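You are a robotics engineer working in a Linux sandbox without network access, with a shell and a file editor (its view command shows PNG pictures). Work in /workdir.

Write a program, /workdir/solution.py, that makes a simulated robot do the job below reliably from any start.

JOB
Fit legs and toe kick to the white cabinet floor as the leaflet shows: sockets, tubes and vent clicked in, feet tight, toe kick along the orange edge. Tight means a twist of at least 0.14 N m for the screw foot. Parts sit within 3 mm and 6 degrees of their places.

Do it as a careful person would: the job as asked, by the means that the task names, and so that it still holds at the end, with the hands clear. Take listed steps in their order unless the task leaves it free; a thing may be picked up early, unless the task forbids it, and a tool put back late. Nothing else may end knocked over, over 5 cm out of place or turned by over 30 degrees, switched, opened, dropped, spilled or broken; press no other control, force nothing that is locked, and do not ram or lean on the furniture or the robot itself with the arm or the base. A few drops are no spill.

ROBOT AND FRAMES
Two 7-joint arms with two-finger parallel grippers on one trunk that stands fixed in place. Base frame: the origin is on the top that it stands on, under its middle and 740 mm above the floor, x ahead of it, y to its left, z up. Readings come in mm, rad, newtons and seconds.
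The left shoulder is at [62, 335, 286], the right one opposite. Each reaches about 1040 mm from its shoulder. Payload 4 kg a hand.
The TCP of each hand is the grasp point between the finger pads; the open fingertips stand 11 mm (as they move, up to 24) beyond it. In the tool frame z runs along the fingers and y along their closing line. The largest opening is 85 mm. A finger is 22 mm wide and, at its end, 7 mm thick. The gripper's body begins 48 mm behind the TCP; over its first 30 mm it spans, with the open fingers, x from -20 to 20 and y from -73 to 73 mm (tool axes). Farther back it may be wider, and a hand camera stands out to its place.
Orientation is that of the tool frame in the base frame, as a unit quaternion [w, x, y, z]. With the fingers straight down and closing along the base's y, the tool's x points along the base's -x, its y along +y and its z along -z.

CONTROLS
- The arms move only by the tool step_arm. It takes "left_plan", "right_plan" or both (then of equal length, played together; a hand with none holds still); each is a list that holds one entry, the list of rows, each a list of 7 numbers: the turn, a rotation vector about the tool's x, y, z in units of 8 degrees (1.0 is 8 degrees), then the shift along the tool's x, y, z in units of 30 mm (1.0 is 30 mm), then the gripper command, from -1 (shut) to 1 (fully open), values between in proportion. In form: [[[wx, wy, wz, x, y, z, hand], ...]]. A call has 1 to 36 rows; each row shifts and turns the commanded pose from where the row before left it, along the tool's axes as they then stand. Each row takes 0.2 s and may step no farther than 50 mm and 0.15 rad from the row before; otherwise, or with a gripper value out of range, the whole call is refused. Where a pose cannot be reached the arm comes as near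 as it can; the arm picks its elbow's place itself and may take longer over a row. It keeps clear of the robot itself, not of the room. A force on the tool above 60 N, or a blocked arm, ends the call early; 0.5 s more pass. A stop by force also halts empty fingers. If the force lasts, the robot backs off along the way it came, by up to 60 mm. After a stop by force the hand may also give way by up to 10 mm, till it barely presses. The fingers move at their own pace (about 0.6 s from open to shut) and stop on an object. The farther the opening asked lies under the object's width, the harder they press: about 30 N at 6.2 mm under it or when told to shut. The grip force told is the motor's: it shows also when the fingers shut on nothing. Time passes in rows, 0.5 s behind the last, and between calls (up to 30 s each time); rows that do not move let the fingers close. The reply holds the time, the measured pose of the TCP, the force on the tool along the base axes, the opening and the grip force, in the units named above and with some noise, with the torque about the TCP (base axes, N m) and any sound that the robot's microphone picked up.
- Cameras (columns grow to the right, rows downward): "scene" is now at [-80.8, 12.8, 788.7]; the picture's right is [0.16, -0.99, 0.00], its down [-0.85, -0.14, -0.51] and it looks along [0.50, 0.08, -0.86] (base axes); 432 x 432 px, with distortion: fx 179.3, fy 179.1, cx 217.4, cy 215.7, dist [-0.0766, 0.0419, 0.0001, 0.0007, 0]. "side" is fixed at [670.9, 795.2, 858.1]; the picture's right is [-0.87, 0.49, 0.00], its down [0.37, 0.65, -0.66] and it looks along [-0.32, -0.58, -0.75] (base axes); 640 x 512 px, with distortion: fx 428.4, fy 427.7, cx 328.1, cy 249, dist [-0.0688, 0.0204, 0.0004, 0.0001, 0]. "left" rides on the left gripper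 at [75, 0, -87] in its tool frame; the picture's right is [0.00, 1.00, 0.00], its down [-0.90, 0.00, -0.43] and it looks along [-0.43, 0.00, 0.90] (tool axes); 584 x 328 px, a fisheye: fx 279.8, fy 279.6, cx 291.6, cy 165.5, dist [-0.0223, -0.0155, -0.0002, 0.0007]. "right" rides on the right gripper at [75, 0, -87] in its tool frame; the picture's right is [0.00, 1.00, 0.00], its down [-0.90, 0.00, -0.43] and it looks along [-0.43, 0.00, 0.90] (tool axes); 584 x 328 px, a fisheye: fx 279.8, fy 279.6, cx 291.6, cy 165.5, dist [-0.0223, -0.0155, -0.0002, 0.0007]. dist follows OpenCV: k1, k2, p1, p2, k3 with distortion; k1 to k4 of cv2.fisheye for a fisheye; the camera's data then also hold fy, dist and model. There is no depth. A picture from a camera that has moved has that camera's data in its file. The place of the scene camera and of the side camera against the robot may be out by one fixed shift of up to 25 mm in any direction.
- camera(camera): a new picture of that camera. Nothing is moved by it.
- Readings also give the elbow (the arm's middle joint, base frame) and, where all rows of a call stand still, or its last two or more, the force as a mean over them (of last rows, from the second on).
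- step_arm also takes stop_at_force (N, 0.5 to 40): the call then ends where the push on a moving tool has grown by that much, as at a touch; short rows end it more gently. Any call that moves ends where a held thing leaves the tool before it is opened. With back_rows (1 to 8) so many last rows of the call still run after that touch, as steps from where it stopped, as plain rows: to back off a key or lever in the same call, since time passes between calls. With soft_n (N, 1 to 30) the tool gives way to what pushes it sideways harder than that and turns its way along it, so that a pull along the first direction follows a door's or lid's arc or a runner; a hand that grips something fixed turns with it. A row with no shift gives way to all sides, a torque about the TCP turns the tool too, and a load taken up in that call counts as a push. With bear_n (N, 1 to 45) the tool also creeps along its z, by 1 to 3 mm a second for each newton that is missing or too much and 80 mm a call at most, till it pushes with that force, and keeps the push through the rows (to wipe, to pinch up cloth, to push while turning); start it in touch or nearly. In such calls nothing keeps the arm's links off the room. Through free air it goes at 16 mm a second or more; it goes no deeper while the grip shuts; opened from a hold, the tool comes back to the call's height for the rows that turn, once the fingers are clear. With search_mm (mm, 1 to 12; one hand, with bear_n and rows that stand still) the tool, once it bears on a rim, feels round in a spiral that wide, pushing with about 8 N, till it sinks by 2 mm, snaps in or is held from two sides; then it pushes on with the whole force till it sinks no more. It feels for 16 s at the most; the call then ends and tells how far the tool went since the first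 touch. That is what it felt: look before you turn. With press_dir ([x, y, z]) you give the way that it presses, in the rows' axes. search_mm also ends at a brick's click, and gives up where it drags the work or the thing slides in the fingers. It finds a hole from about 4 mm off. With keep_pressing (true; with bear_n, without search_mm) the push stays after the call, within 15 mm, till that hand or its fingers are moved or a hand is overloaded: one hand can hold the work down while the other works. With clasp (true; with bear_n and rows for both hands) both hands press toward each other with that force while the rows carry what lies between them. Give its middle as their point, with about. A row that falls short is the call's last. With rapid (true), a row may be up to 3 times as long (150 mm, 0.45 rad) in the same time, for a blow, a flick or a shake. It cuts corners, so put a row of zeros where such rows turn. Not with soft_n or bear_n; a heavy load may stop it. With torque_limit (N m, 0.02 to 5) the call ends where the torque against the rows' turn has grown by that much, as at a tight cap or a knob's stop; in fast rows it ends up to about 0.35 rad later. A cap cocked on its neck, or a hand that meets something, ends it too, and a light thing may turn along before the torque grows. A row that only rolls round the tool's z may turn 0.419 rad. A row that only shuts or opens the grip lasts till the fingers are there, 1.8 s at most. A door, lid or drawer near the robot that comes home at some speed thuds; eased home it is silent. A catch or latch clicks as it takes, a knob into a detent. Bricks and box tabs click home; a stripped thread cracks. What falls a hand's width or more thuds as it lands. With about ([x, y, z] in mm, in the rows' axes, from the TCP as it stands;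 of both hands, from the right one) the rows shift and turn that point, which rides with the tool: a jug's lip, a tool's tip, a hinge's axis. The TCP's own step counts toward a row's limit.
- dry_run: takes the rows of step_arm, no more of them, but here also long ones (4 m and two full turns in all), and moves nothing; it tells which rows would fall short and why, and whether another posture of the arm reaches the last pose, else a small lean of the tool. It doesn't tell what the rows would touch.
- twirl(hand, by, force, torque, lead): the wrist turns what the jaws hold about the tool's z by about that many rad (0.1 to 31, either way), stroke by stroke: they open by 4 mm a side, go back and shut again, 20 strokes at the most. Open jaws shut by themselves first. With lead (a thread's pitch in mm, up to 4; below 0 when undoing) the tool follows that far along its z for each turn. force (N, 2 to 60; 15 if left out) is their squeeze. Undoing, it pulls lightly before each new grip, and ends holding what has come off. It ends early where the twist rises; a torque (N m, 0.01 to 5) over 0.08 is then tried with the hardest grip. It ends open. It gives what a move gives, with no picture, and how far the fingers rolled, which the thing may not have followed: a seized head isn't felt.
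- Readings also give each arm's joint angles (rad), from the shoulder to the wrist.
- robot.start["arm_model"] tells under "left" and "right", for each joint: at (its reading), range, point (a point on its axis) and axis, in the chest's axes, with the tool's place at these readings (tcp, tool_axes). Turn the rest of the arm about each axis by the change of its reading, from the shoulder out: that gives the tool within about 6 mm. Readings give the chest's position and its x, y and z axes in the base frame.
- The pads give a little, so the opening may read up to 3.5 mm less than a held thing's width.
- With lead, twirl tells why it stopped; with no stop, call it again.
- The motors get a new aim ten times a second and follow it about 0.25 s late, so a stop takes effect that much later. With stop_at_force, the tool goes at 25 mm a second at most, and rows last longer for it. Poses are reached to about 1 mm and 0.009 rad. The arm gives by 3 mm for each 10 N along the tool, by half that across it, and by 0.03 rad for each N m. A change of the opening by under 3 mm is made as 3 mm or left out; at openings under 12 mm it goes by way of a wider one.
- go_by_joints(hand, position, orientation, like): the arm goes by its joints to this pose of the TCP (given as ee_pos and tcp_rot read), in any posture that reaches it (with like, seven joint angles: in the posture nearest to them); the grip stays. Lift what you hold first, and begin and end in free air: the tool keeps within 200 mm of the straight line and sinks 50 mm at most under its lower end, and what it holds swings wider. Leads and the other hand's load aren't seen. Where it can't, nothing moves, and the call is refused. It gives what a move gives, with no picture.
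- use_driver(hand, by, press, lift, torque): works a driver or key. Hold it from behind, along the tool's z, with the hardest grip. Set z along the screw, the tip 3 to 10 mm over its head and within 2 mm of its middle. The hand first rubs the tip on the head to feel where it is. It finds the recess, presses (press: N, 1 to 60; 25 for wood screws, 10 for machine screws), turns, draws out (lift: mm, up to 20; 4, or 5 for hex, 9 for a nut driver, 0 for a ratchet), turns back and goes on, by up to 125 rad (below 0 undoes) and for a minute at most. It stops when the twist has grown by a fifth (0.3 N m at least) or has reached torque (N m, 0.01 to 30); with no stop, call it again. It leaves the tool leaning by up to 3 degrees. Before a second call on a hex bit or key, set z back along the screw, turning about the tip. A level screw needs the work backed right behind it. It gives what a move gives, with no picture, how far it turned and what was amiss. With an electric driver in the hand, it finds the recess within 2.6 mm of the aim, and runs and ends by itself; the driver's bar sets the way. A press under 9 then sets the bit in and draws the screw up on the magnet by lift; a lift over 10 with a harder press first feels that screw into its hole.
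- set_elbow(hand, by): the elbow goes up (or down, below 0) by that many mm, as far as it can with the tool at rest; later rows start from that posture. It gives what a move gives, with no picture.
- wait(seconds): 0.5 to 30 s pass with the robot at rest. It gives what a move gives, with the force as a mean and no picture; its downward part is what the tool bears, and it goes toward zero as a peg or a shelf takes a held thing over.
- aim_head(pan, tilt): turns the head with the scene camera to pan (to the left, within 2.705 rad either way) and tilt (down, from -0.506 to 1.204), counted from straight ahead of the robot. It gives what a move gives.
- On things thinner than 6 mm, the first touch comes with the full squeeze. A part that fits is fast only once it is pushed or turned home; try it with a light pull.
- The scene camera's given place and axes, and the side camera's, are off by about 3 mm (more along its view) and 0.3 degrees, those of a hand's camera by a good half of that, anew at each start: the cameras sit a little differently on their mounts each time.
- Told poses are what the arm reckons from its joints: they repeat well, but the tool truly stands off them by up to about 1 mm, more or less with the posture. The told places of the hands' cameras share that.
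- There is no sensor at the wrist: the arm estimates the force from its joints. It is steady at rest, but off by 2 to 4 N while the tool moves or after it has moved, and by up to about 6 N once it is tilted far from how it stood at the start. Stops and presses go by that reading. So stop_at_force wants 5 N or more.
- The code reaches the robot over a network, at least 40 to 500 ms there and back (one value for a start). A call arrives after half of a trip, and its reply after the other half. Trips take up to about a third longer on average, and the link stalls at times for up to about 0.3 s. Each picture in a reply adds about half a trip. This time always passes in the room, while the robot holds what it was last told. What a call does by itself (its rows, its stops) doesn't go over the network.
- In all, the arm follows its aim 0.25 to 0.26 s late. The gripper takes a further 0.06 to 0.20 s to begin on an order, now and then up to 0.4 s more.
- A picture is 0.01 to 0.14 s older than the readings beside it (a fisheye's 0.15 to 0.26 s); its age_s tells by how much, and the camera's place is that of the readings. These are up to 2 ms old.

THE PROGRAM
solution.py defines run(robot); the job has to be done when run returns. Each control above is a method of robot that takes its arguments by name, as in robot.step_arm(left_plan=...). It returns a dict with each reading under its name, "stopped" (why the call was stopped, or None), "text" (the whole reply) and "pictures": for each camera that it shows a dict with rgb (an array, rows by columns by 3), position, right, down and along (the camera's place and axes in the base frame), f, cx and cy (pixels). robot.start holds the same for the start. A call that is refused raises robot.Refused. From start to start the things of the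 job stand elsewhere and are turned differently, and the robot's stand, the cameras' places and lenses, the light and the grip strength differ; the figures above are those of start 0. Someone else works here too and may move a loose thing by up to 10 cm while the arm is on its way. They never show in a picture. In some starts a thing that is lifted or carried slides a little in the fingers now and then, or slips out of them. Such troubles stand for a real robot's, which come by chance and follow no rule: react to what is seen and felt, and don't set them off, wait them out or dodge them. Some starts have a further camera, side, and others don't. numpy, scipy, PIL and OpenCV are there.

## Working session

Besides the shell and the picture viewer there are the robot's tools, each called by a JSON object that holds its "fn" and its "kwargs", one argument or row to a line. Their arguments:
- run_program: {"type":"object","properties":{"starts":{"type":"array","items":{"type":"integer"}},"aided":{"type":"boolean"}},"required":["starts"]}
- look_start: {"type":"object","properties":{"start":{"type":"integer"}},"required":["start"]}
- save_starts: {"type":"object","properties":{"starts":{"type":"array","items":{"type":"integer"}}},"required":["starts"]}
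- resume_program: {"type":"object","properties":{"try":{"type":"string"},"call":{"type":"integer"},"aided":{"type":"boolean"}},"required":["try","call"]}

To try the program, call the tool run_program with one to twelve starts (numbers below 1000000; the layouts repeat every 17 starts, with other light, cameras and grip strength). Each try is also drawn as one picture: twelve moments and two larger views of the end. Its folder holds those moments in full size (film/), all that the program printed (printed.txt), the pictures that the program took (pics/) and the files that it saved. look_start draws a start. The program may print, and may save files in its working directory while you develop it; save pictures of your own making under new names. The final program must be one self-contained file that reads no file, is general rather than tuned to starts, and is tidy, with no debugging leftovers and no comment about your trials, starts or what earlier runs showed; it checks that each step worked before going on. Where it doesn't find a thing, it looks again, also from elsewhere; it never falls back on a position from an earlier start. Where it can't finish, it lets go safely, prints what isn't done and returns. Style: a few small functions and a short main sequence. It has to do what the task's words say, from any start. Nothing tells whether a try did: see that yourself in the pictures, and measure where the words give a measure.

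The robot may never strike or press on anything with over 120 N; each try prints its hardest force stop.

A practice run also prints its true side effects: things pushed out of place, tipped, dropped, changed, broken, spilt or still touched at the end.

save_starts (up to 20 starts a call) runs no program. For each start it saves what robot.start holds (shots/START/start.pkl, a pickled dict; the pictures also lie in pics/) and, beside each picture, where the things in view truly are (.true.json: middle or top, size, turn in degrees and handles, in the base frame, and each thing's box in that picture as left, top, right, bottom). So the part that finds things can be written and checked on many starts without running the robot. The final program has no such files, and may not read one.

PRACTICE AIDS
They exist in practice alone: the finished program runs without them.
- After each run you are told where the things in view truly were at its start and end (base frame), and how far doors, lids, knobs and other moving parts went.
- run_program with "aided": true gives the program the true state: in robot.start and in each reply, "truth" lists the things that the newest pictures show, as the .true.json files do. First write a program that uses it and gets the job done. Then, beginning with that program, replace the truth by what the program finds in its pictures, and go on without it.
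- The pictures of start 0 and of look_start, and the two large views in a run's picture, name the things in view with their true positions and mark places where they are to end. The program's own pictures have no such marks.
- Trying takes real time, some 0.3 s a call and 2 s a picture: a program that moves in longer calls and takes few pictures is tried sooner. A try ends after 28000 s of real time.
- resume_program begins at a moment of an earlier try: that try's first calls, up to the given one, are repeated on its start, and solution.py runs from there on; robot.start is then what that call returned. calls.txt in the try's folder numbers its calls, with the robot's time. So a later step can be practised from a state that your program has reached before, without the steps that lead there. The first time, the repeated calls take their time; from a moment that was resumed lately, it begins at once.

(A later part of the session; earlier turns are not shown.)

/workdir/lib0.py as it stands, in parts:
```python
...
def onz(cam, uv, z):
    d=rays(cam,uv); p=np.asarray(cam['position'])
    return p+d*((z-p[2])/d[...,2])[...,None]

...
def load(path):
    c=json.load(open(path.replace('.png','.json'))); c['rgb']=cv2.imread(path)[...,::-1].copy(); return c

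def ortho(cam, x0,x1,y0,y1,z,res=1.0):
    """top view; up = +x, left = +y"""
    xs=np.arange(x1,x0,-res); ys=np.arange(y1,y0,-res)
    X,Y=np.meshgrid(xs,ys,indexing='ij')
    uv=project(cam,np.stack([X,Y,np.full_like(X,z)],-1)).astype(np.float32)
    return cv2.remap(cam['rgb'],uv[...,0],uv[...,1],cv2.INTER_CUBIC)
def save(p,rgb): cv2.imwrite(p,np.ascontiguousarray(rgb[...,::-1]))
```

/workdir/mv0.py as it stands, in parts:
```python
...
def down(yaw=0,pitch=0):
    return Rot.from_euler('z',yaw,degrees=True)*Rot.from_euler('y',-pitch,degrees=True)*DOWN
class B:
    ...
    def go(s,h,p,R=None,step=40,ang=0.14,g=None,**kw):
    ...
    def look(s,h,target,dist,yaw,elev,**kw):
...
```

View /workdir/v/a.png

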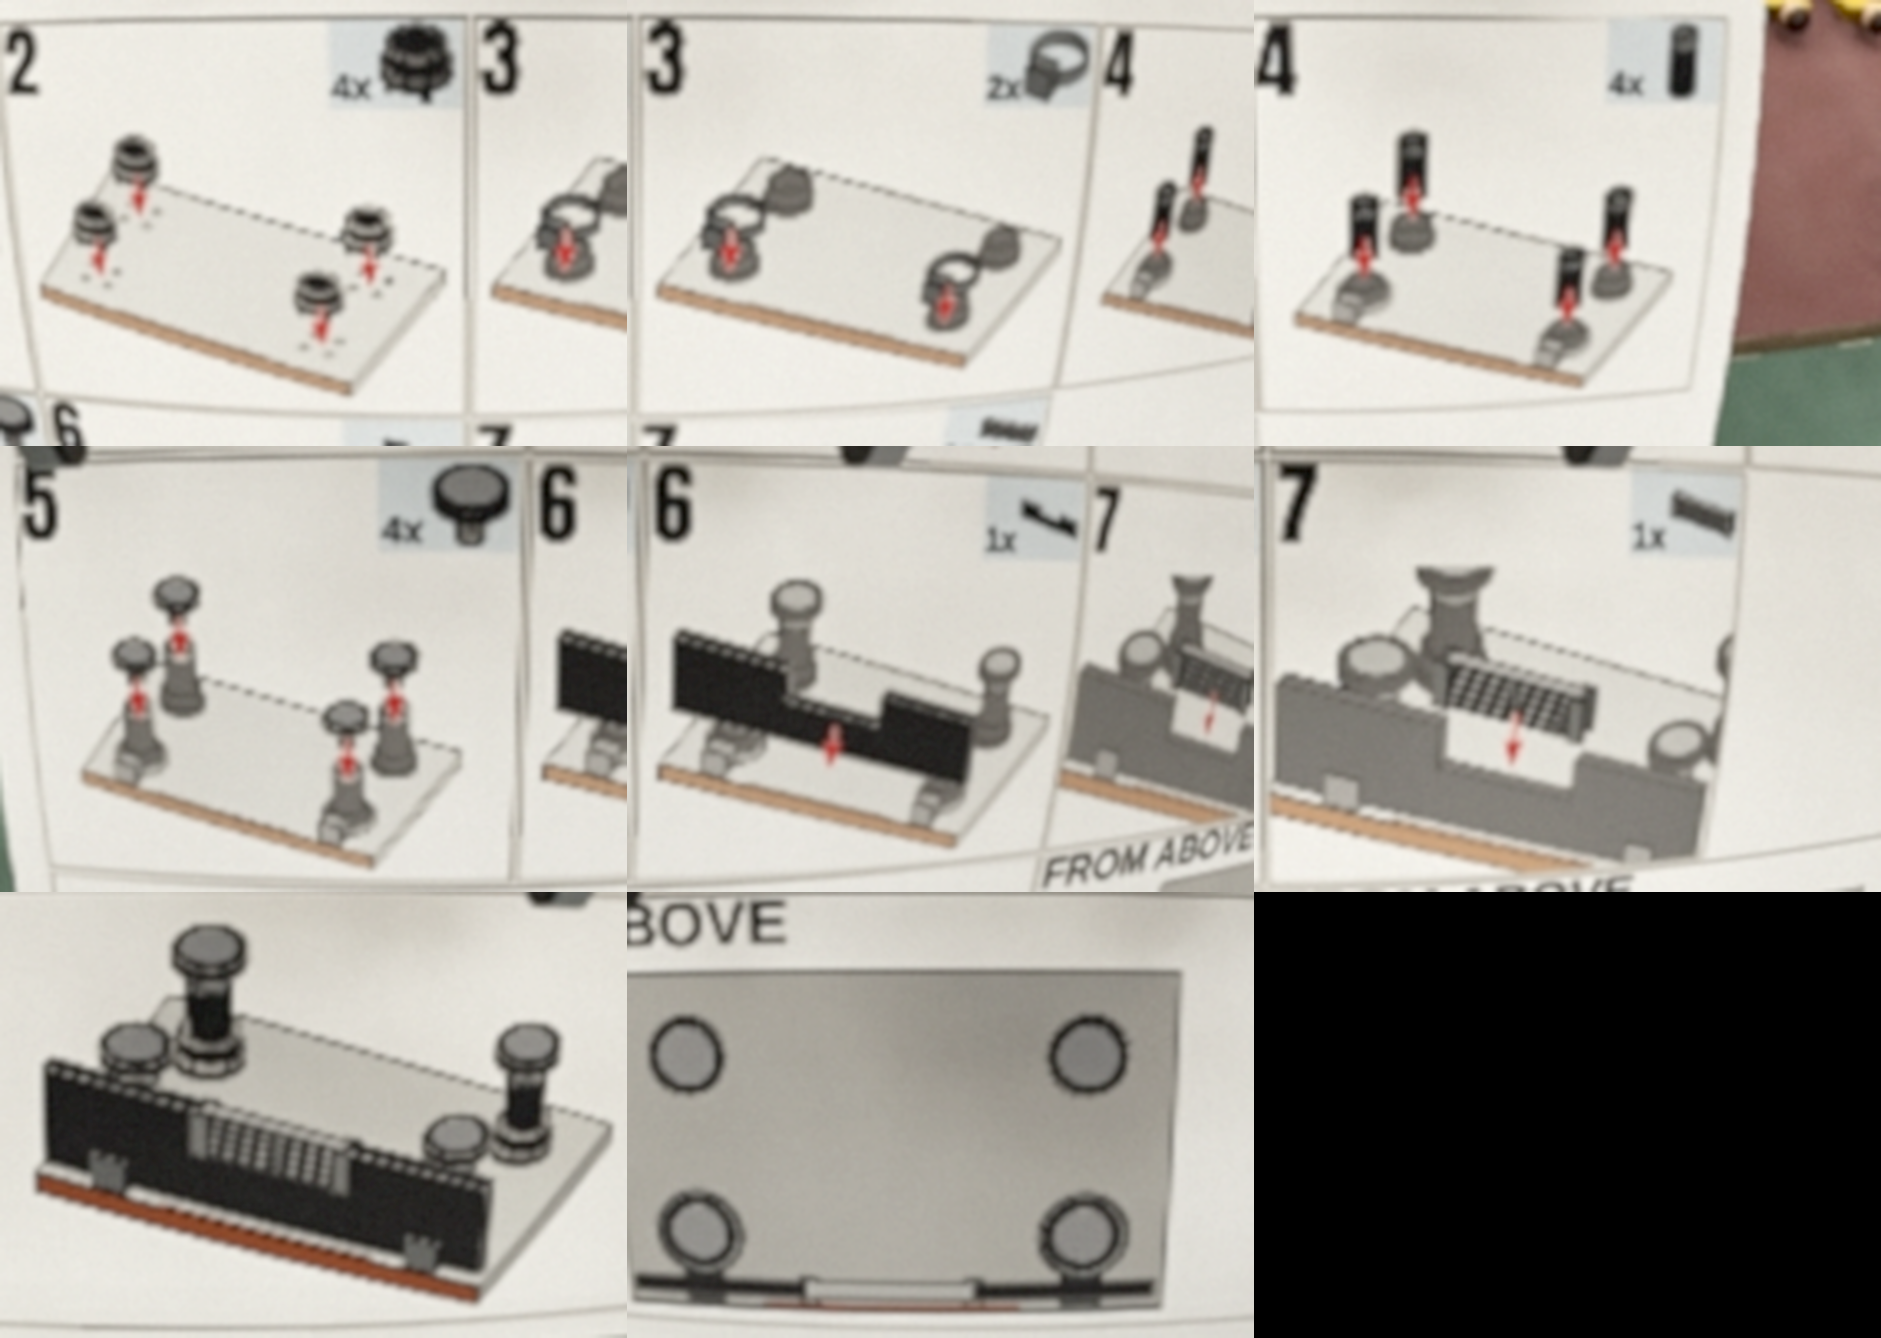

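```bash
cd /workdir; cat mv0.py > solution.py; cat >> solution.py <<'E'

def run(robot):
    b=B(robot)
    b.go('left',[420,200,320],down(0))
    # socket at 257,416
    b.look('left',[257,416,19],170,0,88)
    b.look('left',[257,416,19],170,20,55)
    b.look('left',[420,456,14],170,20,88)
    b.look('left',[420,456,14],170,20,55)
    b.look('left',[420,456,14],170,70,55)
    b.go('left',[420,500,250],down(60))
    b.look('left',[535,540,10],190,70,88)
    b.look('left',[535,540,10],190,70,55)
    b.look('left',[535,540,10],190,30,55)
    b.go('left',[420,400,250],down(0))
    b.look('left',[350,147,18],300,0,88)
    b.look('left',[280,260,18],170,0,88)
    b.go('left',[350,300,300],down(0))
    b.look('right',[364,-384,22],170,0,88)
    b.look('right',[364,-384,22],170,-20,50)
    b.look('right',[265,-236,15],170,0,88)
    b.look('right',[265,-236,15],180,-38,55)
    b.look('right',[244,-116,15],180,-38,55)
    b.go('right',[350,-200,250],down(0))
    b.look('right',[515,-170,50],260,0,50)
    b.look('right',[515,-170,50],260,0,88)
E
```

```text
(no output)
```

{"fn": "run_program", "kwargs": {
  "starts": [0]
}}

```text
start 0: the program ran to its end; ended at 59 s after 39 calls; force stops 0; side effects: none; picture: runs/003_start0/film.png
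truly, at the start (base frame, mm): cabinet floor middle [350.0, 147.0, 9.0], turned -82.0 degrees; toe kick clip middle [420.0, 456.0, 14.0], turned 112.0 degrees; toe kick clip middle [396.0, 645.0, 14.0], turned -13.0 degrees; toe kick board middle [515.0, -170.0, 50.0], turned -90.0 degrees; leg socket middle [137.0, 174.0, 19.0], turned -8.0 degrees; leg tube middle [265.0, -236.0, 15.0], turned -38.0 degrees; screw foot middle [138.0, -153.0, 22.0], turned 24.0 degrees; leg socket middle [136.0, 435.0, 19.0], turned 111.0 degrees; leg tube middle [136.0, 81.0, 15.0], turned -136.0 degrees; screw foot middle [211.0, -371.0, 22.0], turned -49.0 degrees; leg socket middle [162.0, 335.0, 19.0], turned 75.0 degrees; leg tube middle [244.0, -116.0, 15.0], turned 134.0 degrees; screw foot middle [369.0, -283.0, 22.0], turned -63.0 degrees; leg socket middle [257.0, 416.0, 19.0], turned 129.0 degrees; leg tube middle [311.0, -140.0, 15.0], turned 79.0 degrees; screw foot middle [364.0, -384.0, 22.0], turned -57.0 degrees
truly, at the end (base frame, mm): cabinet floor middle [350.0, 147.0, 9.0], turned -82.0 degrees; toe kick clip middle [420.0, 456.0, 14.0], turned 112.0 degrees; toe kick clip middle [396.0, 645.0, 14.0], turned -13.0 degrees; toe kick board middle [515.0, -170.0, 50.0], turned -90.0 degrees; leg socket middle [137.0, 174.0, 19.0], turned -8.0 degrees; leg tube middle [265.0, -236.0, 15.0], turned -38.0 degrees; screw foot middle [138.0, -153.0, 22.0], turned 24.0 degrees; leg socket middle [136.0, 435.0, 19.0], turned 111.0 degrees; leg tube middle [136.0, 81.0, 15.0], turned -136.0 degrees; screw foot middle [211.0, -371.0, 22.0], turned -49.0 degrees; leg socket middle [162.0, 335.0, 19.0], turned 75.0 degrees; leg tube middle [244.0, -116.0, 15.0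], turned 134.0 degrees; screw foot middle [369.0, -283.0, 22.0], turned -63.0 degrees; leg socket middle [257.0, 416.0, 19.0], turned 129.0 degrees; leg tube middle [311.0, -140.0, 15.0], turned 79.0 degrees; screw foot middle [364.0, -384.0, 22.0], turned -57.0 degrees
left go [420 200 320] -> [419.8 199.6 320.6] ang err 0.003 F [1.0, -1.3, 0.6] w 85.2 None t 2.7 []
left go [285.3 416.   79.2] -> [285.4 415.1  78.2] ang err 0.005 F [0.9, 1.0, -0.1] w 85.2 None t 5.5 []
left go [248.5 412.9  84.9] -> [259.3 413.7  84. ] ang err 0.186 F [0.4, -0.8, -1.0] w 85.2 None t 8.0 []
left go [446.6 465.7  74.2] -> [446.5 466.5  75.2] ang err 0.002 F [0.2, -1.3, -0.3] w 85.2 None t 11.2 []
left go [411.5 452.9  79.9] -> [411.  452.6  80.1] ang err 0.011 F [-0.4, -1.2, 0.4] w 85.2 None t 13.7 []
left go [416.9 447.5  79.9] -> [417.2 447.9  79.1] ang err 0.005 F [-0.2, 0.2, -0.1] w 85.2 None t 16.5 []
left go [420 500 250] -> [419.6 499.9 250.1] ang err 0.004 F [0.1, 0.5, -0.5] w 85.2 None t 19.0 []
left go [544.4 565.9  90.2] -> [545.  565.4  89.4] ang err 0.005 F [1.8, 0.4, 0.7] w 85.2 None t 21.1 []
left go [528.  520.7  92.3] -> [527.6 521.1  93.1] ang err 0.006 F [1.3, -0.3, 0.0] w 85.2 None t 23.7 []
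left go [517.2 529.7  92.3] -> [517.  529.2  92. ] ang err 0.008 F [0.6, -1.2, 0.3] w 85.2 None t 26.3 []
left go [420 400 250] -> [420.5 400.1 250.5] ang err 0.004 F [2.1, -0.1, -1.9] w 85.2 None t 29.0 []
left go [373.8 147.  208.1] -> [373.4 147.5 208.9] ang err 0.005 F [0.4, 1.5, 0.2] w 85.2 None t 31.3 []
left go [308.3 260.   78.2] -> [308.  259.3  77.3] ang err 0.004 F [0.3, -0.3, -0.5] w 85.2 None t 33.7 []
left go [350 300 300] -> [350.5 300.2 300.4] ang err 0.006 F [0.5, -0.4, -0.4] w 85.2 None t 36.5 []
right go [ 392.3 -384.    82.2] -> [ 392.2 -383.2   82. ] ang err 0.006 F [0.8, -1.8, -0.7] w 85.2 None t 38.9 []
right go [ 350.1 -379.    86.9] -> [ 350.9 -379.9   87.1] ang err 0.021 F [-0.6, -0.9, -0.4] w 85.2 None t 41.5 []
right go [ 293.3 -236.    75.2] -> [ 293.8 -236.4   75.4] ang err 0.010 F [0.6, -0.6, 0.0] w 85.2 None t 44.2 []
right go [ 253.3 -226.9   89.1] -> [ 262.  -228.7   85.5] ang err 0.199 F [0.5, -0.8, -1.1] w 85.2 None t 46.9 []
right go [ 232.3 -106.9   89.1] -> [ 239.6 -137.1   88.7] ang err 0.054 F [-0.5, -0.7, 0.0] w 85.2 None t 52.0 []
right go [ 350 -200  250] -> [ 349.6 -200.8  250.8] ang err 0.007 F [0.3, -1.0, -0.7] w 85.2 None t 54.5 []
right go [ 442.4 -170.   183.8] -> [ 442.  -169.8  182.3] ang err 0.015 F [0.0, -0.9, 0.8] w 85.2 None t 56.0 []
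right go [ 540.2 -170.   200.1] -> [ 539.8 -169.7  201.1] ang err 0.007 F [0.8, -1.7, -0.2] w 85.2 None t 58.5 []
```

```bash
cd /workdir; cat > sheet.py <<'E'
import sys,glob,cv2,numpy as np
def sheet(fs,out,crop=None,scale=1.0,cols=3,gamma=1.0,flip=True,label=True):
    T=[]
    for f in fs:
        im=cv2.imread(f)
        if flip and ('left' in f.split('/')[-1] or 'right' in f.split('/')[-1]): im=im[::-1,::-1]
        if crop: im=im[crop[1]:crop[3],crop[0]:crop[2]]
        im=cv2.resize(im,None,fx=scale,fy=scale,interpolation=cv2.INTER_CUBIC)
        im=(255*(im/255.)**gamma).astype(np.uint8)
        if label: cv2.putText(im,f.split('/')[-1][:-4],(5,18),cv2.FONT_HERSHEY_SIMPLEX,0.55,(0,255,255),1)
        T.append(im)
    grid(T,out,cols)
def grid(T,out,cols=3):
    h=max(t.shape[0] for t in T); w=max(t.shape[1] for t in T)
    T=[np.pad(t,((0,h-t.shape[0]),(0,w-t.shape[1]),(0,0))) for t in T]
    while len(T)%cols: T.append(np.zeros_like(T[0]))
    cv2.imwrite(out,np.vstack([np.hstack(T[k:k+cols]) for k in range(0,len(T),cols)]))
E
python3 -c "
from sheet import *
fs=sorted(glob.glob('runs/003_start0/pics/*.png'))[4:]
sheet(fs[:8],'v/a.png',(172,64,412,284),2.6,3,0.6)
sheet(fs[8:],'v/b.png',(132,44,452,284),2,3,0.6)
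"
```

```text
(no output)
```

View /workdir/v/a.png

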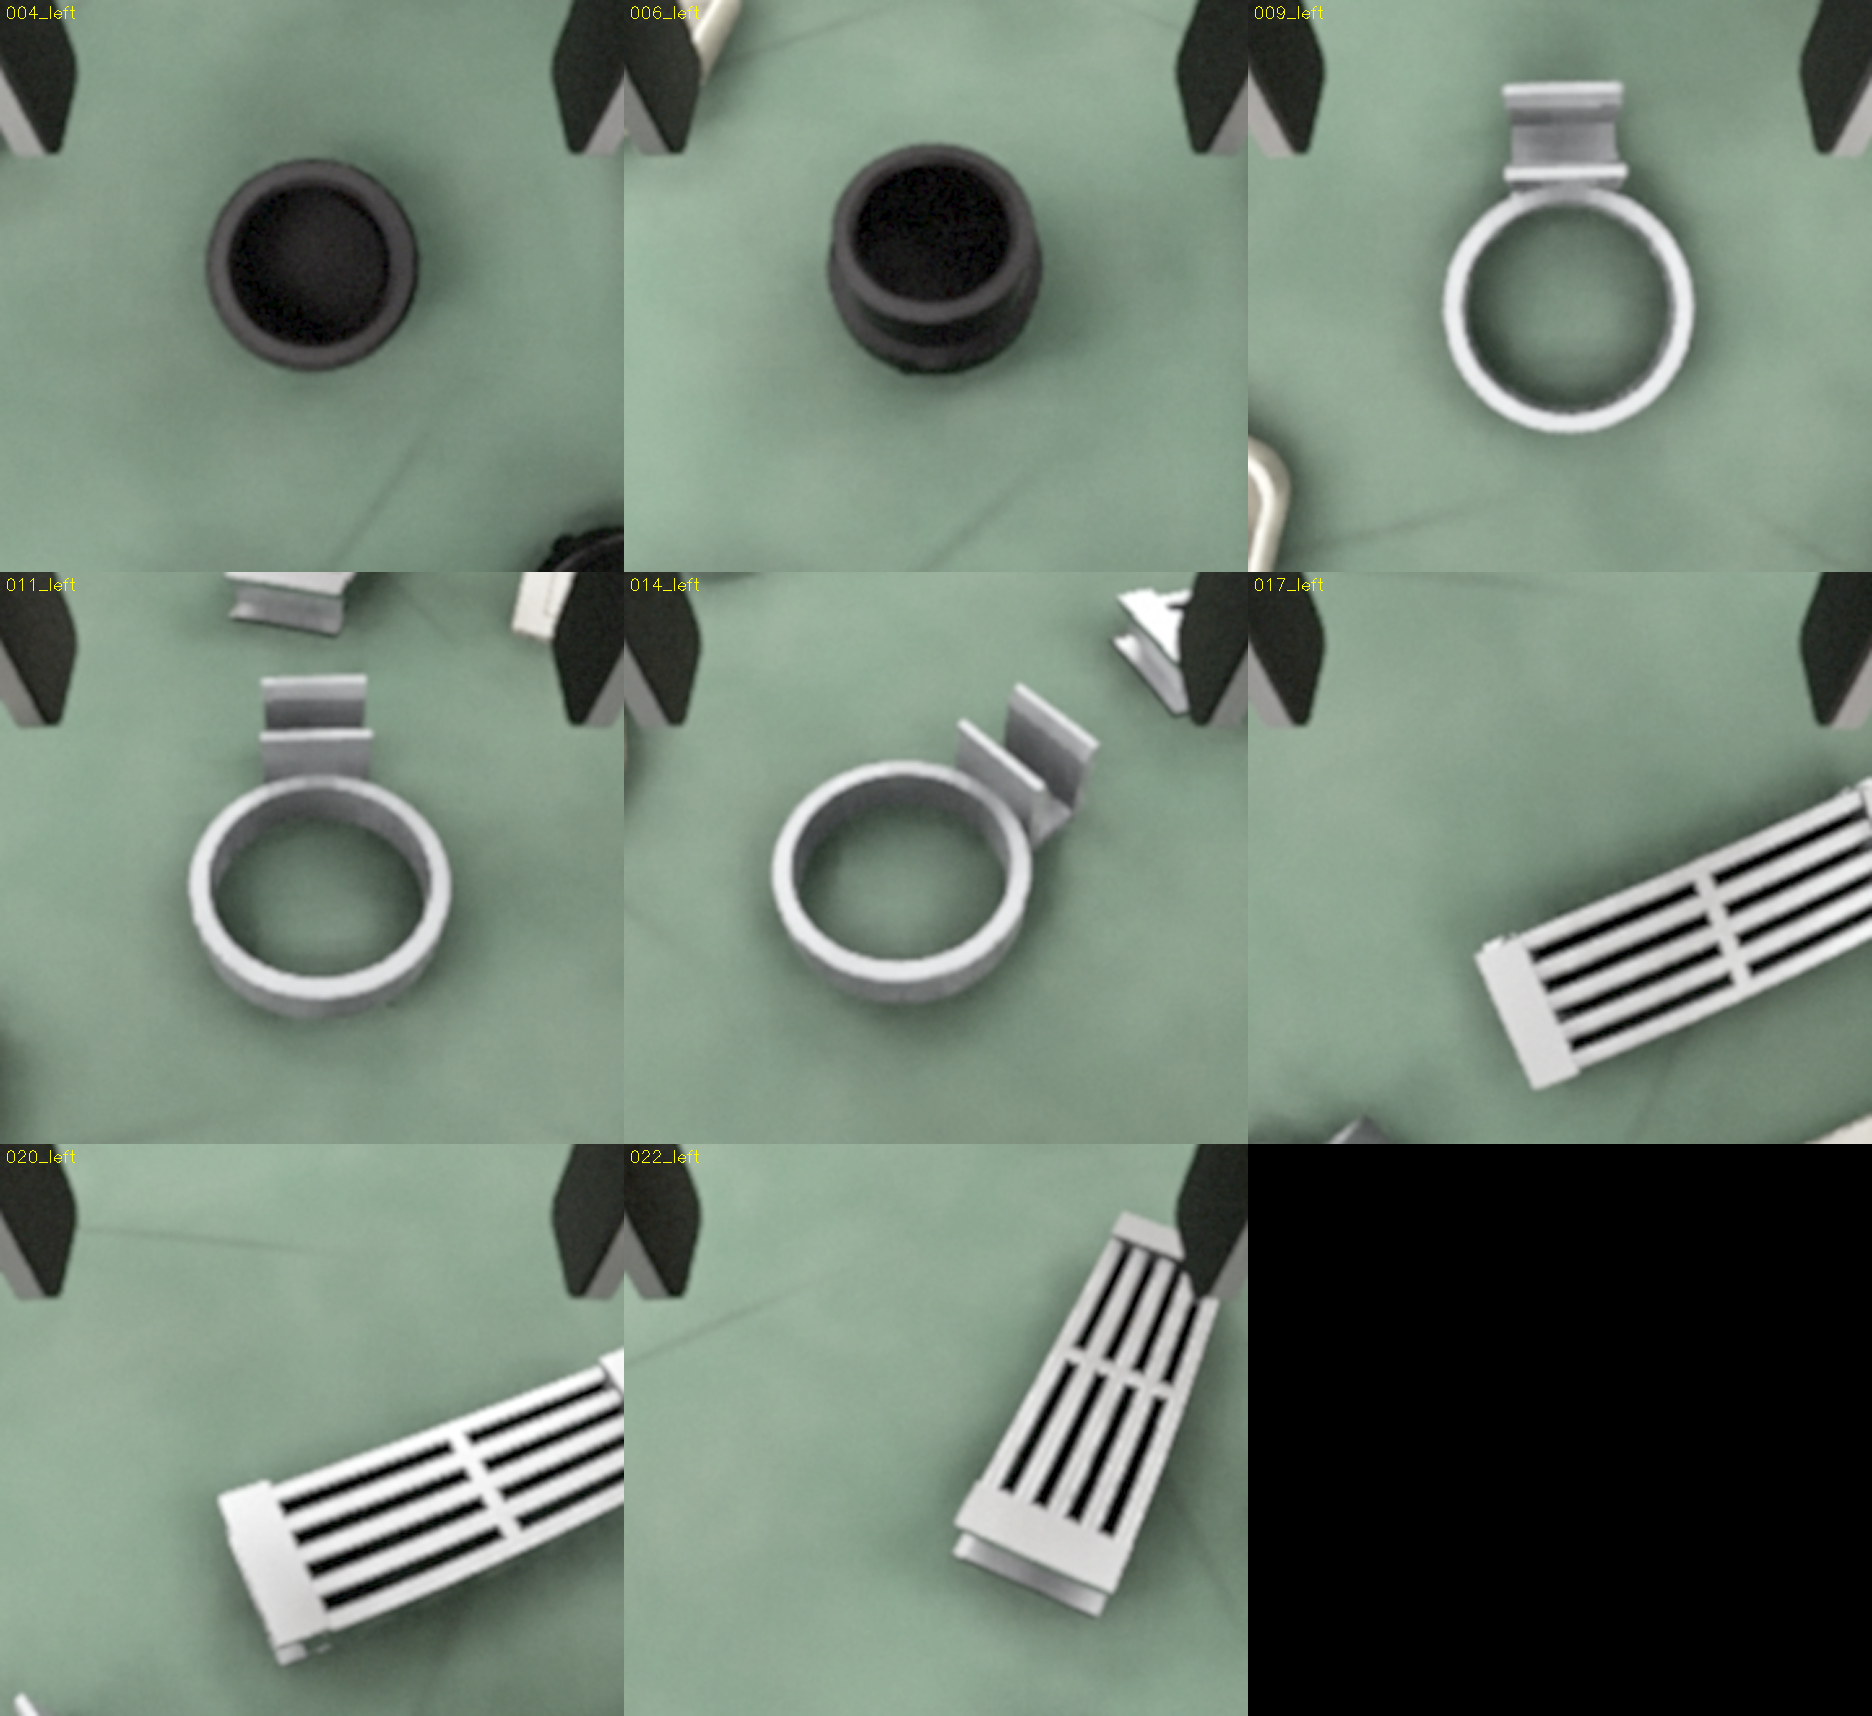

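View /workdir/v/b.png

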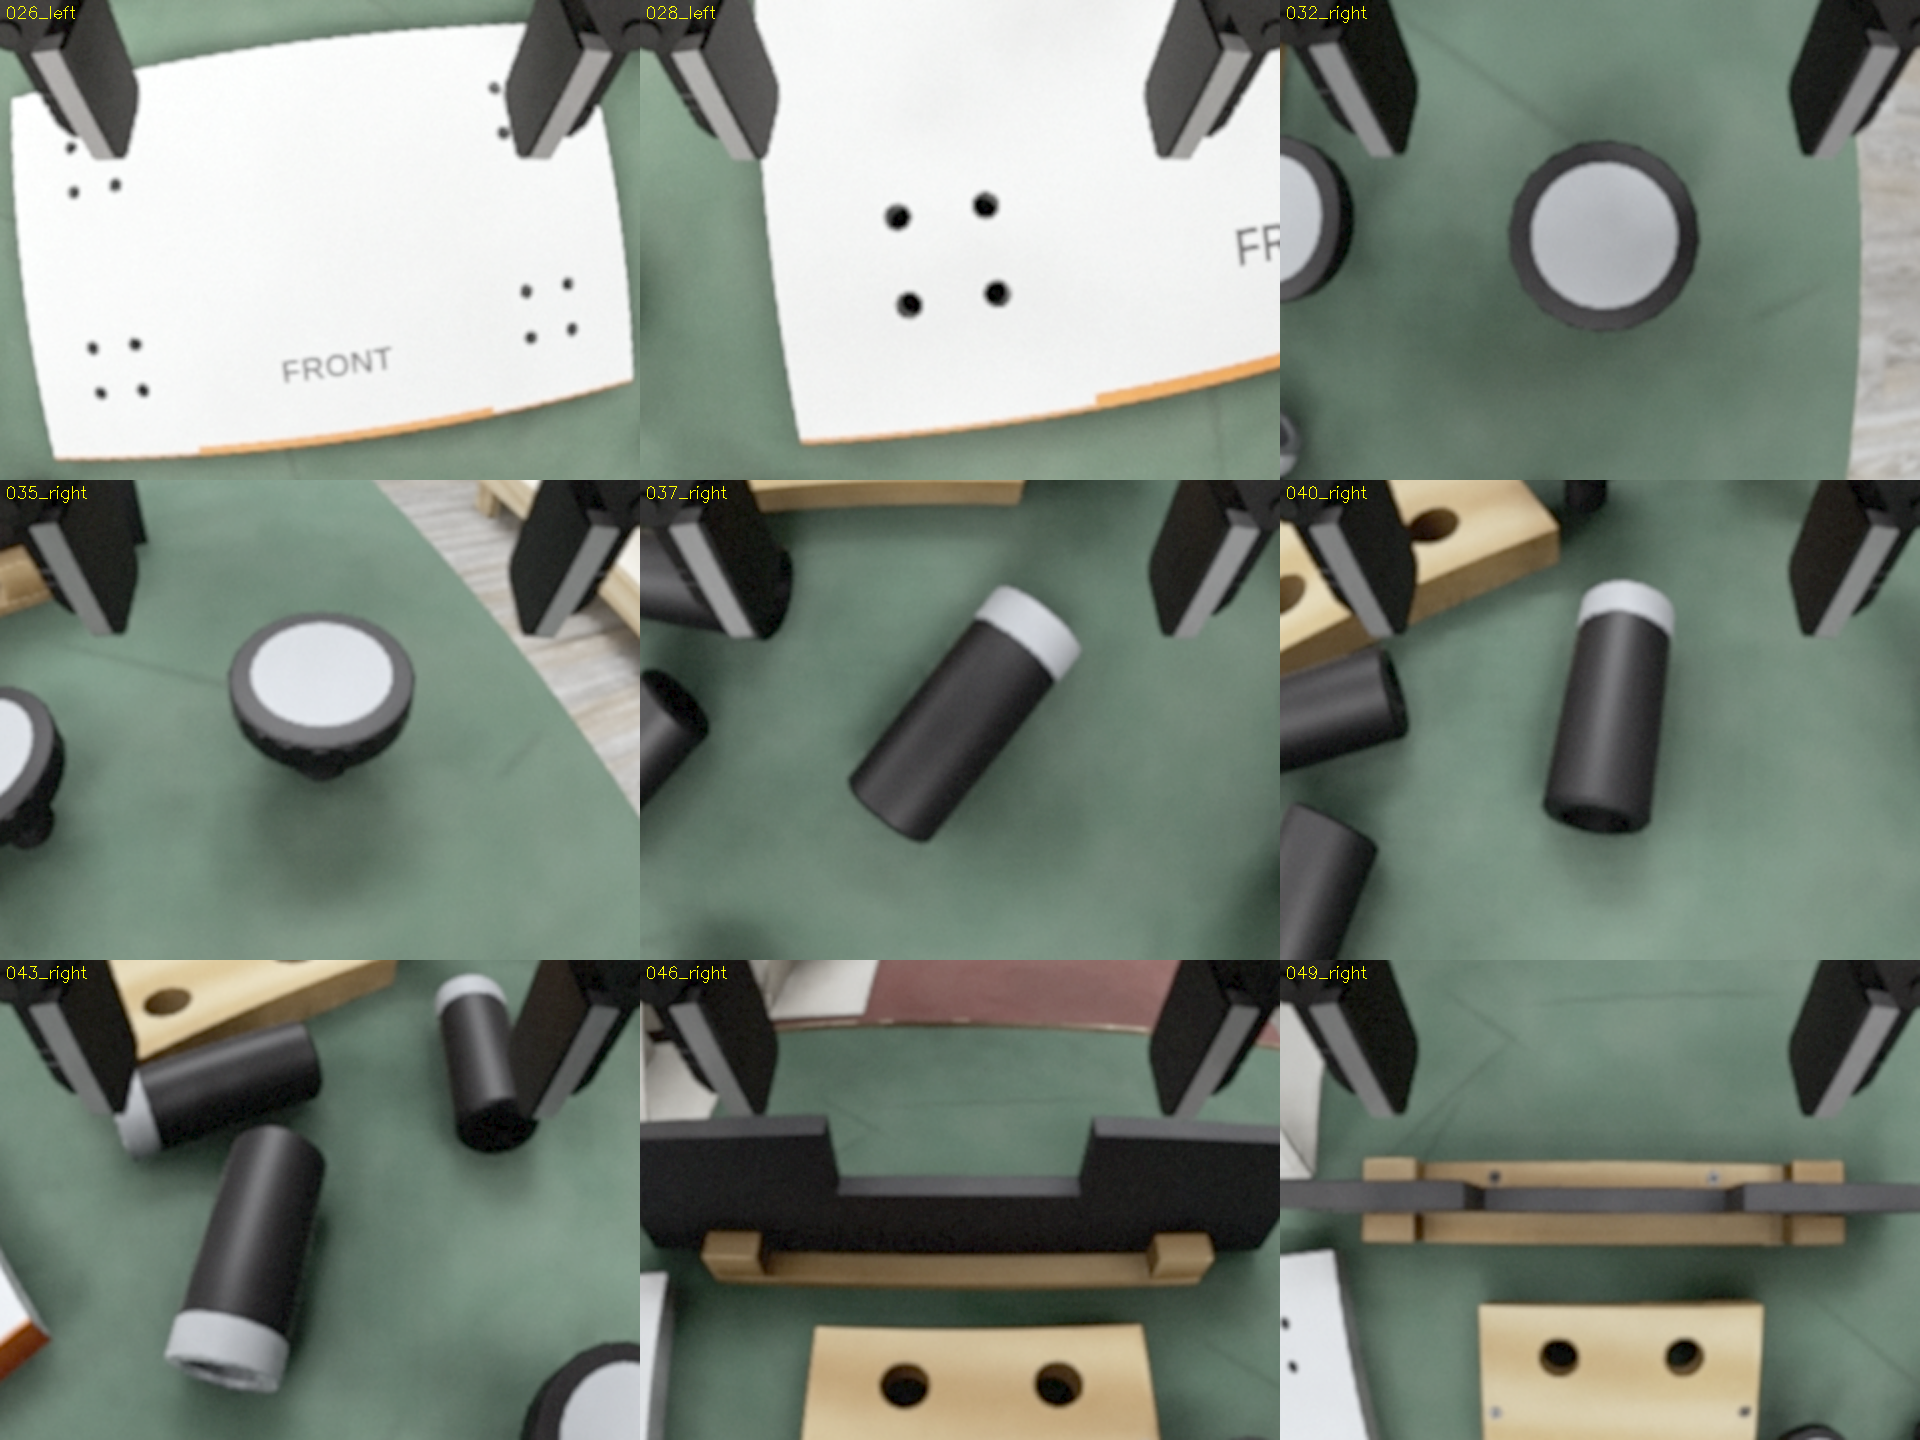

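```bash
cd /workdir; python3 -c "
from lib0 import *
c=load('runs/003_start0/pics/017_left.png')
save('v/a.png',ortho(c,460,620,450,610,19,0.25))
c=load('runs/003_start0/pics/028_left.png')
g=cv2.cvtColor(c['rgb'],cv2.COLOR_RGB2GRAY)
import scipy.ndimage as nd
def holes(c):
  g=cv2.cvtColor(c['rgb'],cv2.COLOR_RGB2GRAY)
  l,n=nd.label(g<120)
  out=[]
  for i in range(1,n+1):
    m=l==i
    if 6<m.sum()<200 and (g[nd.binary_dilation(m,iterations=4)&~nd.binary_dilation(m,iterations=3)]>170).all():
        v,u=nd.center_of_mass(m); p=onz(c,np.array([[u,v]]),18)[0]
        a=np.radians(8); d=p[:2]-[350,147]
        print(np.round(p,1),m.sum(),np.round([d@[np.cos(a),np.sin(a)],d@[-np.sin(a),np.cos(a)]],1))
holes(c); holes(load('runs/003_start0/pics/026_left.png'))
"
```

```text
[260.2 273.9  18. ] 132 [-71.2 138.1]
[263.8 247.1  18. ] 130 [-71.4 111.1]
[287.  277.4  18. ] 126 [-44.2 137.9]
[293.2  23.9  18. ] 16 [ -73.4 -114. ]
[290.7 250.6  18. ] 127 [-44.3 110.8]
[297.   -3.7  18. ] 8 [ -73.5 -141.9]
[320.4  27.3  18. ] 15 [ -46.  -114.4]
[3.236e+02 2.000e-01 1.800e+01] 10 [ -46.6 -141.7]
[414.9  12.7  18. ] 9 [  45.6 -142. ]
[377.5 289.5  18. ] 66 [ 47.1 137.3]
[381.  262.7  18. ] 69 [ 46.8 110.2]
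[259.6 273.4  18. ] 22 [-71.9 137.7]
[263.  246.8  18. ] 24 [-72.3 111. ]
[286.2 277.2  18. ] 23 [-45.1 137.8]
[289.8 250.3  18. ] 24 [-45.2 110.7]
[292.6  25.   18. ] 25 [ -73.8 -112.8]
[295.9  -2.   18. ] 21 [ -74.3 -140.1]
[319.4  28.4  18. ] 26 [ -46.8 -113.1]
[323.    1.7  18. ] 21 [ -46.9 -140.1]
[ 366.5 -218.8   18. ] 77 [ -34.6 -364.6]
[ 366.5 -151.8   18. ] 111 [ -25.2 -298.1]
[376.6 289.1  18. ] 18 [ 46.1 137. ]
[380.3 262.4  18. ] 23 [ 46.1 110.1]
[ 432.6 -218.9   18. ] 74 [  30.8 -373.9]
[ 432.8 -151.9   18. ] 109 [  40.4 -307.5]
```

View /workdir/v/a.png

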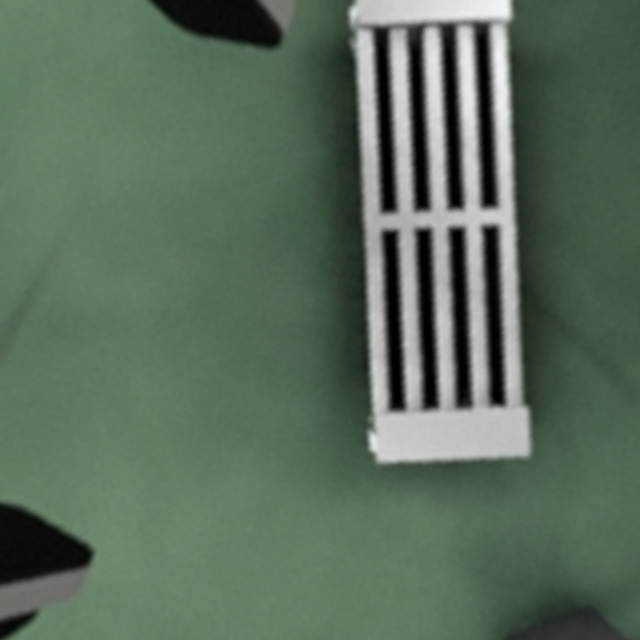

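```bash
cd /workdir; cat mv0.py > solution.py; cat >> solution.py <<'E'

def grip(b,h,g,n=4):
    b.g[h]=g
    b.last=b.r.step_arm(**{h+'_plan':[[[0,0,0,0,0,0,g]]*n]})
    print('grip',h,b.last[h+'_width'],b.last[h+'_grasp_force'],b.last[h+'_ft_force'],b.last['stopped'])

def run(robot):
    b=B(robot)
    b.go('left',[420,200,320],down(0))
    b.go('left',[420,420,200],down(0))
    b.go('left',[565,500,100],down(2),g=0.4)
    b.go('left',[565,500,26],down(2),step=20)
    grip(b,'left',-1)
    robot.camera(camera='left')
    b.go('left',[565,500,100],step=20)
    b.go('left',[400,450,200])
    b.go('left',[400,50,230])
    robot.camera(camera='left')
    b.go('right',[400,-300,300],down(45))
    b.go('right',[400,-200,300],down(90))
    b.look('right',[400,50,220],400,90,5)
    b.look('right',[400,50,220],190,90,5)
    b.look('right',[400,50,220],190,90,30)
    b.look('right',[400,50,220],190,90,0)
    b.go('left',[400,50,230],down(45))
    robot.camera(camera='right')
    b.go('left',[400,50,230],down(90))
    robot.camera(camera='right')
    b.go('left',[400,50,230],down(135))
    robot.camera(camera='right')
    b.go('left',[400,50,230],down(180))
    robot.camera(camera='right')
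    b.go('left',[400,50,230],Rot.from_euler('x',-45,degrees=True)*down(180))
    robot.camera(camera='right')
    r=robot.dry_run(left_plan=[[[0,0,0,0,0,-30,0]]])
    print(r)
    r=robot.dry_run(left_plan=[[[0,0,0,0,0,1,0]]])
    print(r)
E
```

```text
(no output)
```

{"fn": "run_program", "kwargs": {
  "starts": [0]
}}

```text
start 0: the program ran to its end; ended at 49 s after 32 calls; force stops 0; side effects: cabvent is still touched; picture: runs/004_start0/film.png
truly, at the start (base frame, mm): cabinet floor middle [350.0, 147.0, 9.0], turned -82.0 degrees; toe kick clip middle [420.0, 456.0, 14.0], turned 112.0 degrees; toe kick clip middle [396.0, 645.0, 14.0], turned -13.0 degrees; toe kick board middle [515.0, -170.0, 50.0], turned -90.0 degrees; leg socket middle [137.0, 174.0, 19.0], turned -8.0 degrees; leg tube middle [265.0, -236.0, 15.0], turned -38.0 degrees; screw foot middle [138.0, -153.0, 22.0], turned 24.0 degrees; leg socket middle [136.0, 435.0, 19.0], turned 111.0 degrees; leg tube middle [136.0, 81.0, 15.0], turned -136.0 degrees; screw foot middle [211.0, -371.0, 22.0], turned -49.0 degrees; leg socket middle [162.0, 335.0, 19.0], turned 75.0 degrees; leg tube middle [244.0, -116.0, 15.0], turned 134.0 degrees; screw foot middle [369.0, -283.0, 22.0], turned -63.0 degrees; leg socket middle [257.0, 416.0, 19.0], turned 129.0 degrees; leg tube middle [311.0, -140.0, 15.0], turned 79.0 degrees; screw foot middle [364.0, -384.0, 22.0], turned -57.0 degrees
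truly, at the end (base frame, mm): cabinet floor middle [350.0, 147.0, 9.0], turned -82.0 degrees; toe kick clip middle [420.0, 456.0, 14.0], turned 112.0 degrees; toe kick clip middle [396.0, 645.0, 14.0], turned -13.0 degrees; toe kick board middle [515.0, -170.0, 50.0], turned -90.0 degrees; leg socket middle [137.0, 174.0, 19.0], turned -8.0 degrees; leg tube middle [265.0, -236.0, 15.0], turned -38.0 degrees; screw foot middle [138.0, -153.0, 22.0], turned 24.0 degrees; leg socket middle [136.0, 435.0, 19.0], turned 111.0 degrees; leg tube middle [136.0, 81.0, 15.0], turned -136.0 degrees; screw foot middle [211.0, -371.0, 22.0], turned -49.0 degrees; leg socket middle [162.0, 335.0, 19.0], turned 75.0 degrees; leg tube middle [244.0, -116.0, 15.0], turned 134.0 degrees; screw foot middle [369.0, -283.0, 22.0], turned -63.0 degrees; leg socket middle [257.0, 416.0, 19.0], turned 129.0 degrees; leg tube middle [311.0, -140.0, 15.0], turned 79.0 degrees; screw foot middle [364.0, -384.0, 22.0], turned -57.0 degrees
left go [420 200 320] -> [419.8 199.5 320.1] ang err 0.003 F [0.8, -1.4, 0.8] w 85.2 None t 2.7 []
left go [420 420 200] -> [420.1 420.7 200. ] ang err 0.010 F [0.6, 0.5, -0.8] w 85.2 None t 5.8 []
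left go [565 500 100] -> [565.  499.2  98.8] ang err 0.009 F [0.2, -0.6, -0.6] w 59.2 None t 8.0 []
left go [565 500  26] -> [565.1 499.8  26. ] ang err 0.003 F [0.8, 0.3, 1.0] w 59.2 None t 9.7 []
grip left 38.0 29.7 [0.6, 0.1, 0.8] None
left go [565 500 100] -> [564.8 500.   99.4] ang err 0.000 F [-0.1, -1.3, 0.0] w 38.0 None t 14.0 []
left go [400 450 200] -> [399.2 451.2 199.9] ang err 0.003 F [1.3, 0.9, -1.2] w 38.0 None t 15.8 []
left go [400  50 230] -> [400.2  49.5 231.6] ang err 0.007 F [0.2, 1.2, 0.0] w 38.0 None t 18.9 []
right go [ 400 -300  300] -> [ 399.6 -299.4  299.7] ang err 0.007 F [0.5, -1.8, -0.4] w 85.2 None t 21.8 []
right go [ 400 -200  300] -> [ 401.2 -200.1  300.6] ang err 0.003 F [0.1, -0.9, 0.0] w 85.2 None t 23.8 []
right go [ 400.  -235.4  275.4] -> [ 400.3 -236.5  275.8] ang err 0.011 F [0.2, -1.6, 0.8] w 85.2 None t 26.3 []
right go [400.  -26.2 257.2] -> [399.4 -25.4 256. ] ang err 0.006 F [-0.5, -0.4, -0.9] w 85.2 None t 29.1 []
right go [400.   -3.4 285.9] -> [400.8  -3.7 286.6] ang err 0.007 F [0.4, -0.2, 0.3] w 85.2 None t 31.4 []
right go [400.  -29.2 250.4] -> [399.8 -29.6 250.1] ang err 0.005 F [0.3, -1.7, 0.6] w 85.2 None t 34.0 []
left go [400  50 230] -> [399.5  50.1 229.5] ang err 0.007 F [0.6, 0.5, -0.5] w 38.0 None t 36.6 []
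left go [400  50 230] -> [400.8  50.1 230.5] ang err 0.002 F [1.3, 0.1, -0.7] w 38.0 None t 39.4 []
left go [400  50 230] -> [399.6  49.5 230.1] ang err 0.003 F [0.1, -0.7, -0.1] w 38.0 None t 41.9 []
left go [400  50 230] -> [400.2  50.6 229.3] ang err 0.002 F [1.0, -1.1, -0.9] w 38.0 None t 44.5 []
left go [400  50 230] -> [400.2  50.3 230.5] ang err 0.009 F [2.4, 1.4, -0.7] w 38.0 None t 47.5 []
{'stopped': None, 'text': 'left hand would fall short: row 1 (row 1: joint 6 at its end (1 is at the shoulder); short by 416.0 mm and 0.0 rad; no clear posture reaches the last pose from here)', 'left hand would fall short': 'row 1 (row 1: joint 6 at its end (1 is at the shoulder); short by 416.0 mm and 0.0 rad; no clear posture reaches the last pose from here)', 'pictures': {}}
{'stopped': None, 'text': 'every row is in reach', 'every row is in reach': '', 'pictures': {}}
```

```bash
cd /workdir; python3 -c "
from sheet import *
fs=sorted(glob.glob('runs/004_start0/pics/*.png'))[4:]
print(fs)
sheet(fs[2:],'v/a.png',(172,64,412,234),2.6,3,0.8)
sheet(fs[:3],'v/b.png',None,1.1,3,0.7)
"
```

```text
['runs/004_start0/pics/008_left.png', 'runs/004_start0/pics/013_left.png', 'runs/004_start0/pics/018_right.png', 'runs/004_start0/pics/020_right.png', 'runs/004_start0/pics/023_right.png', 'runs/004_start0/pics/025_right.png', 'runs/004_start0/pics/028_right.png', 'runs/004_start0/pics/030_right.png', 'runs/004_start0/pics/033_right.png', 'runs/004_start0/pics/035_right.png', 'runs/004_start0/pics/038_right.png']
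```

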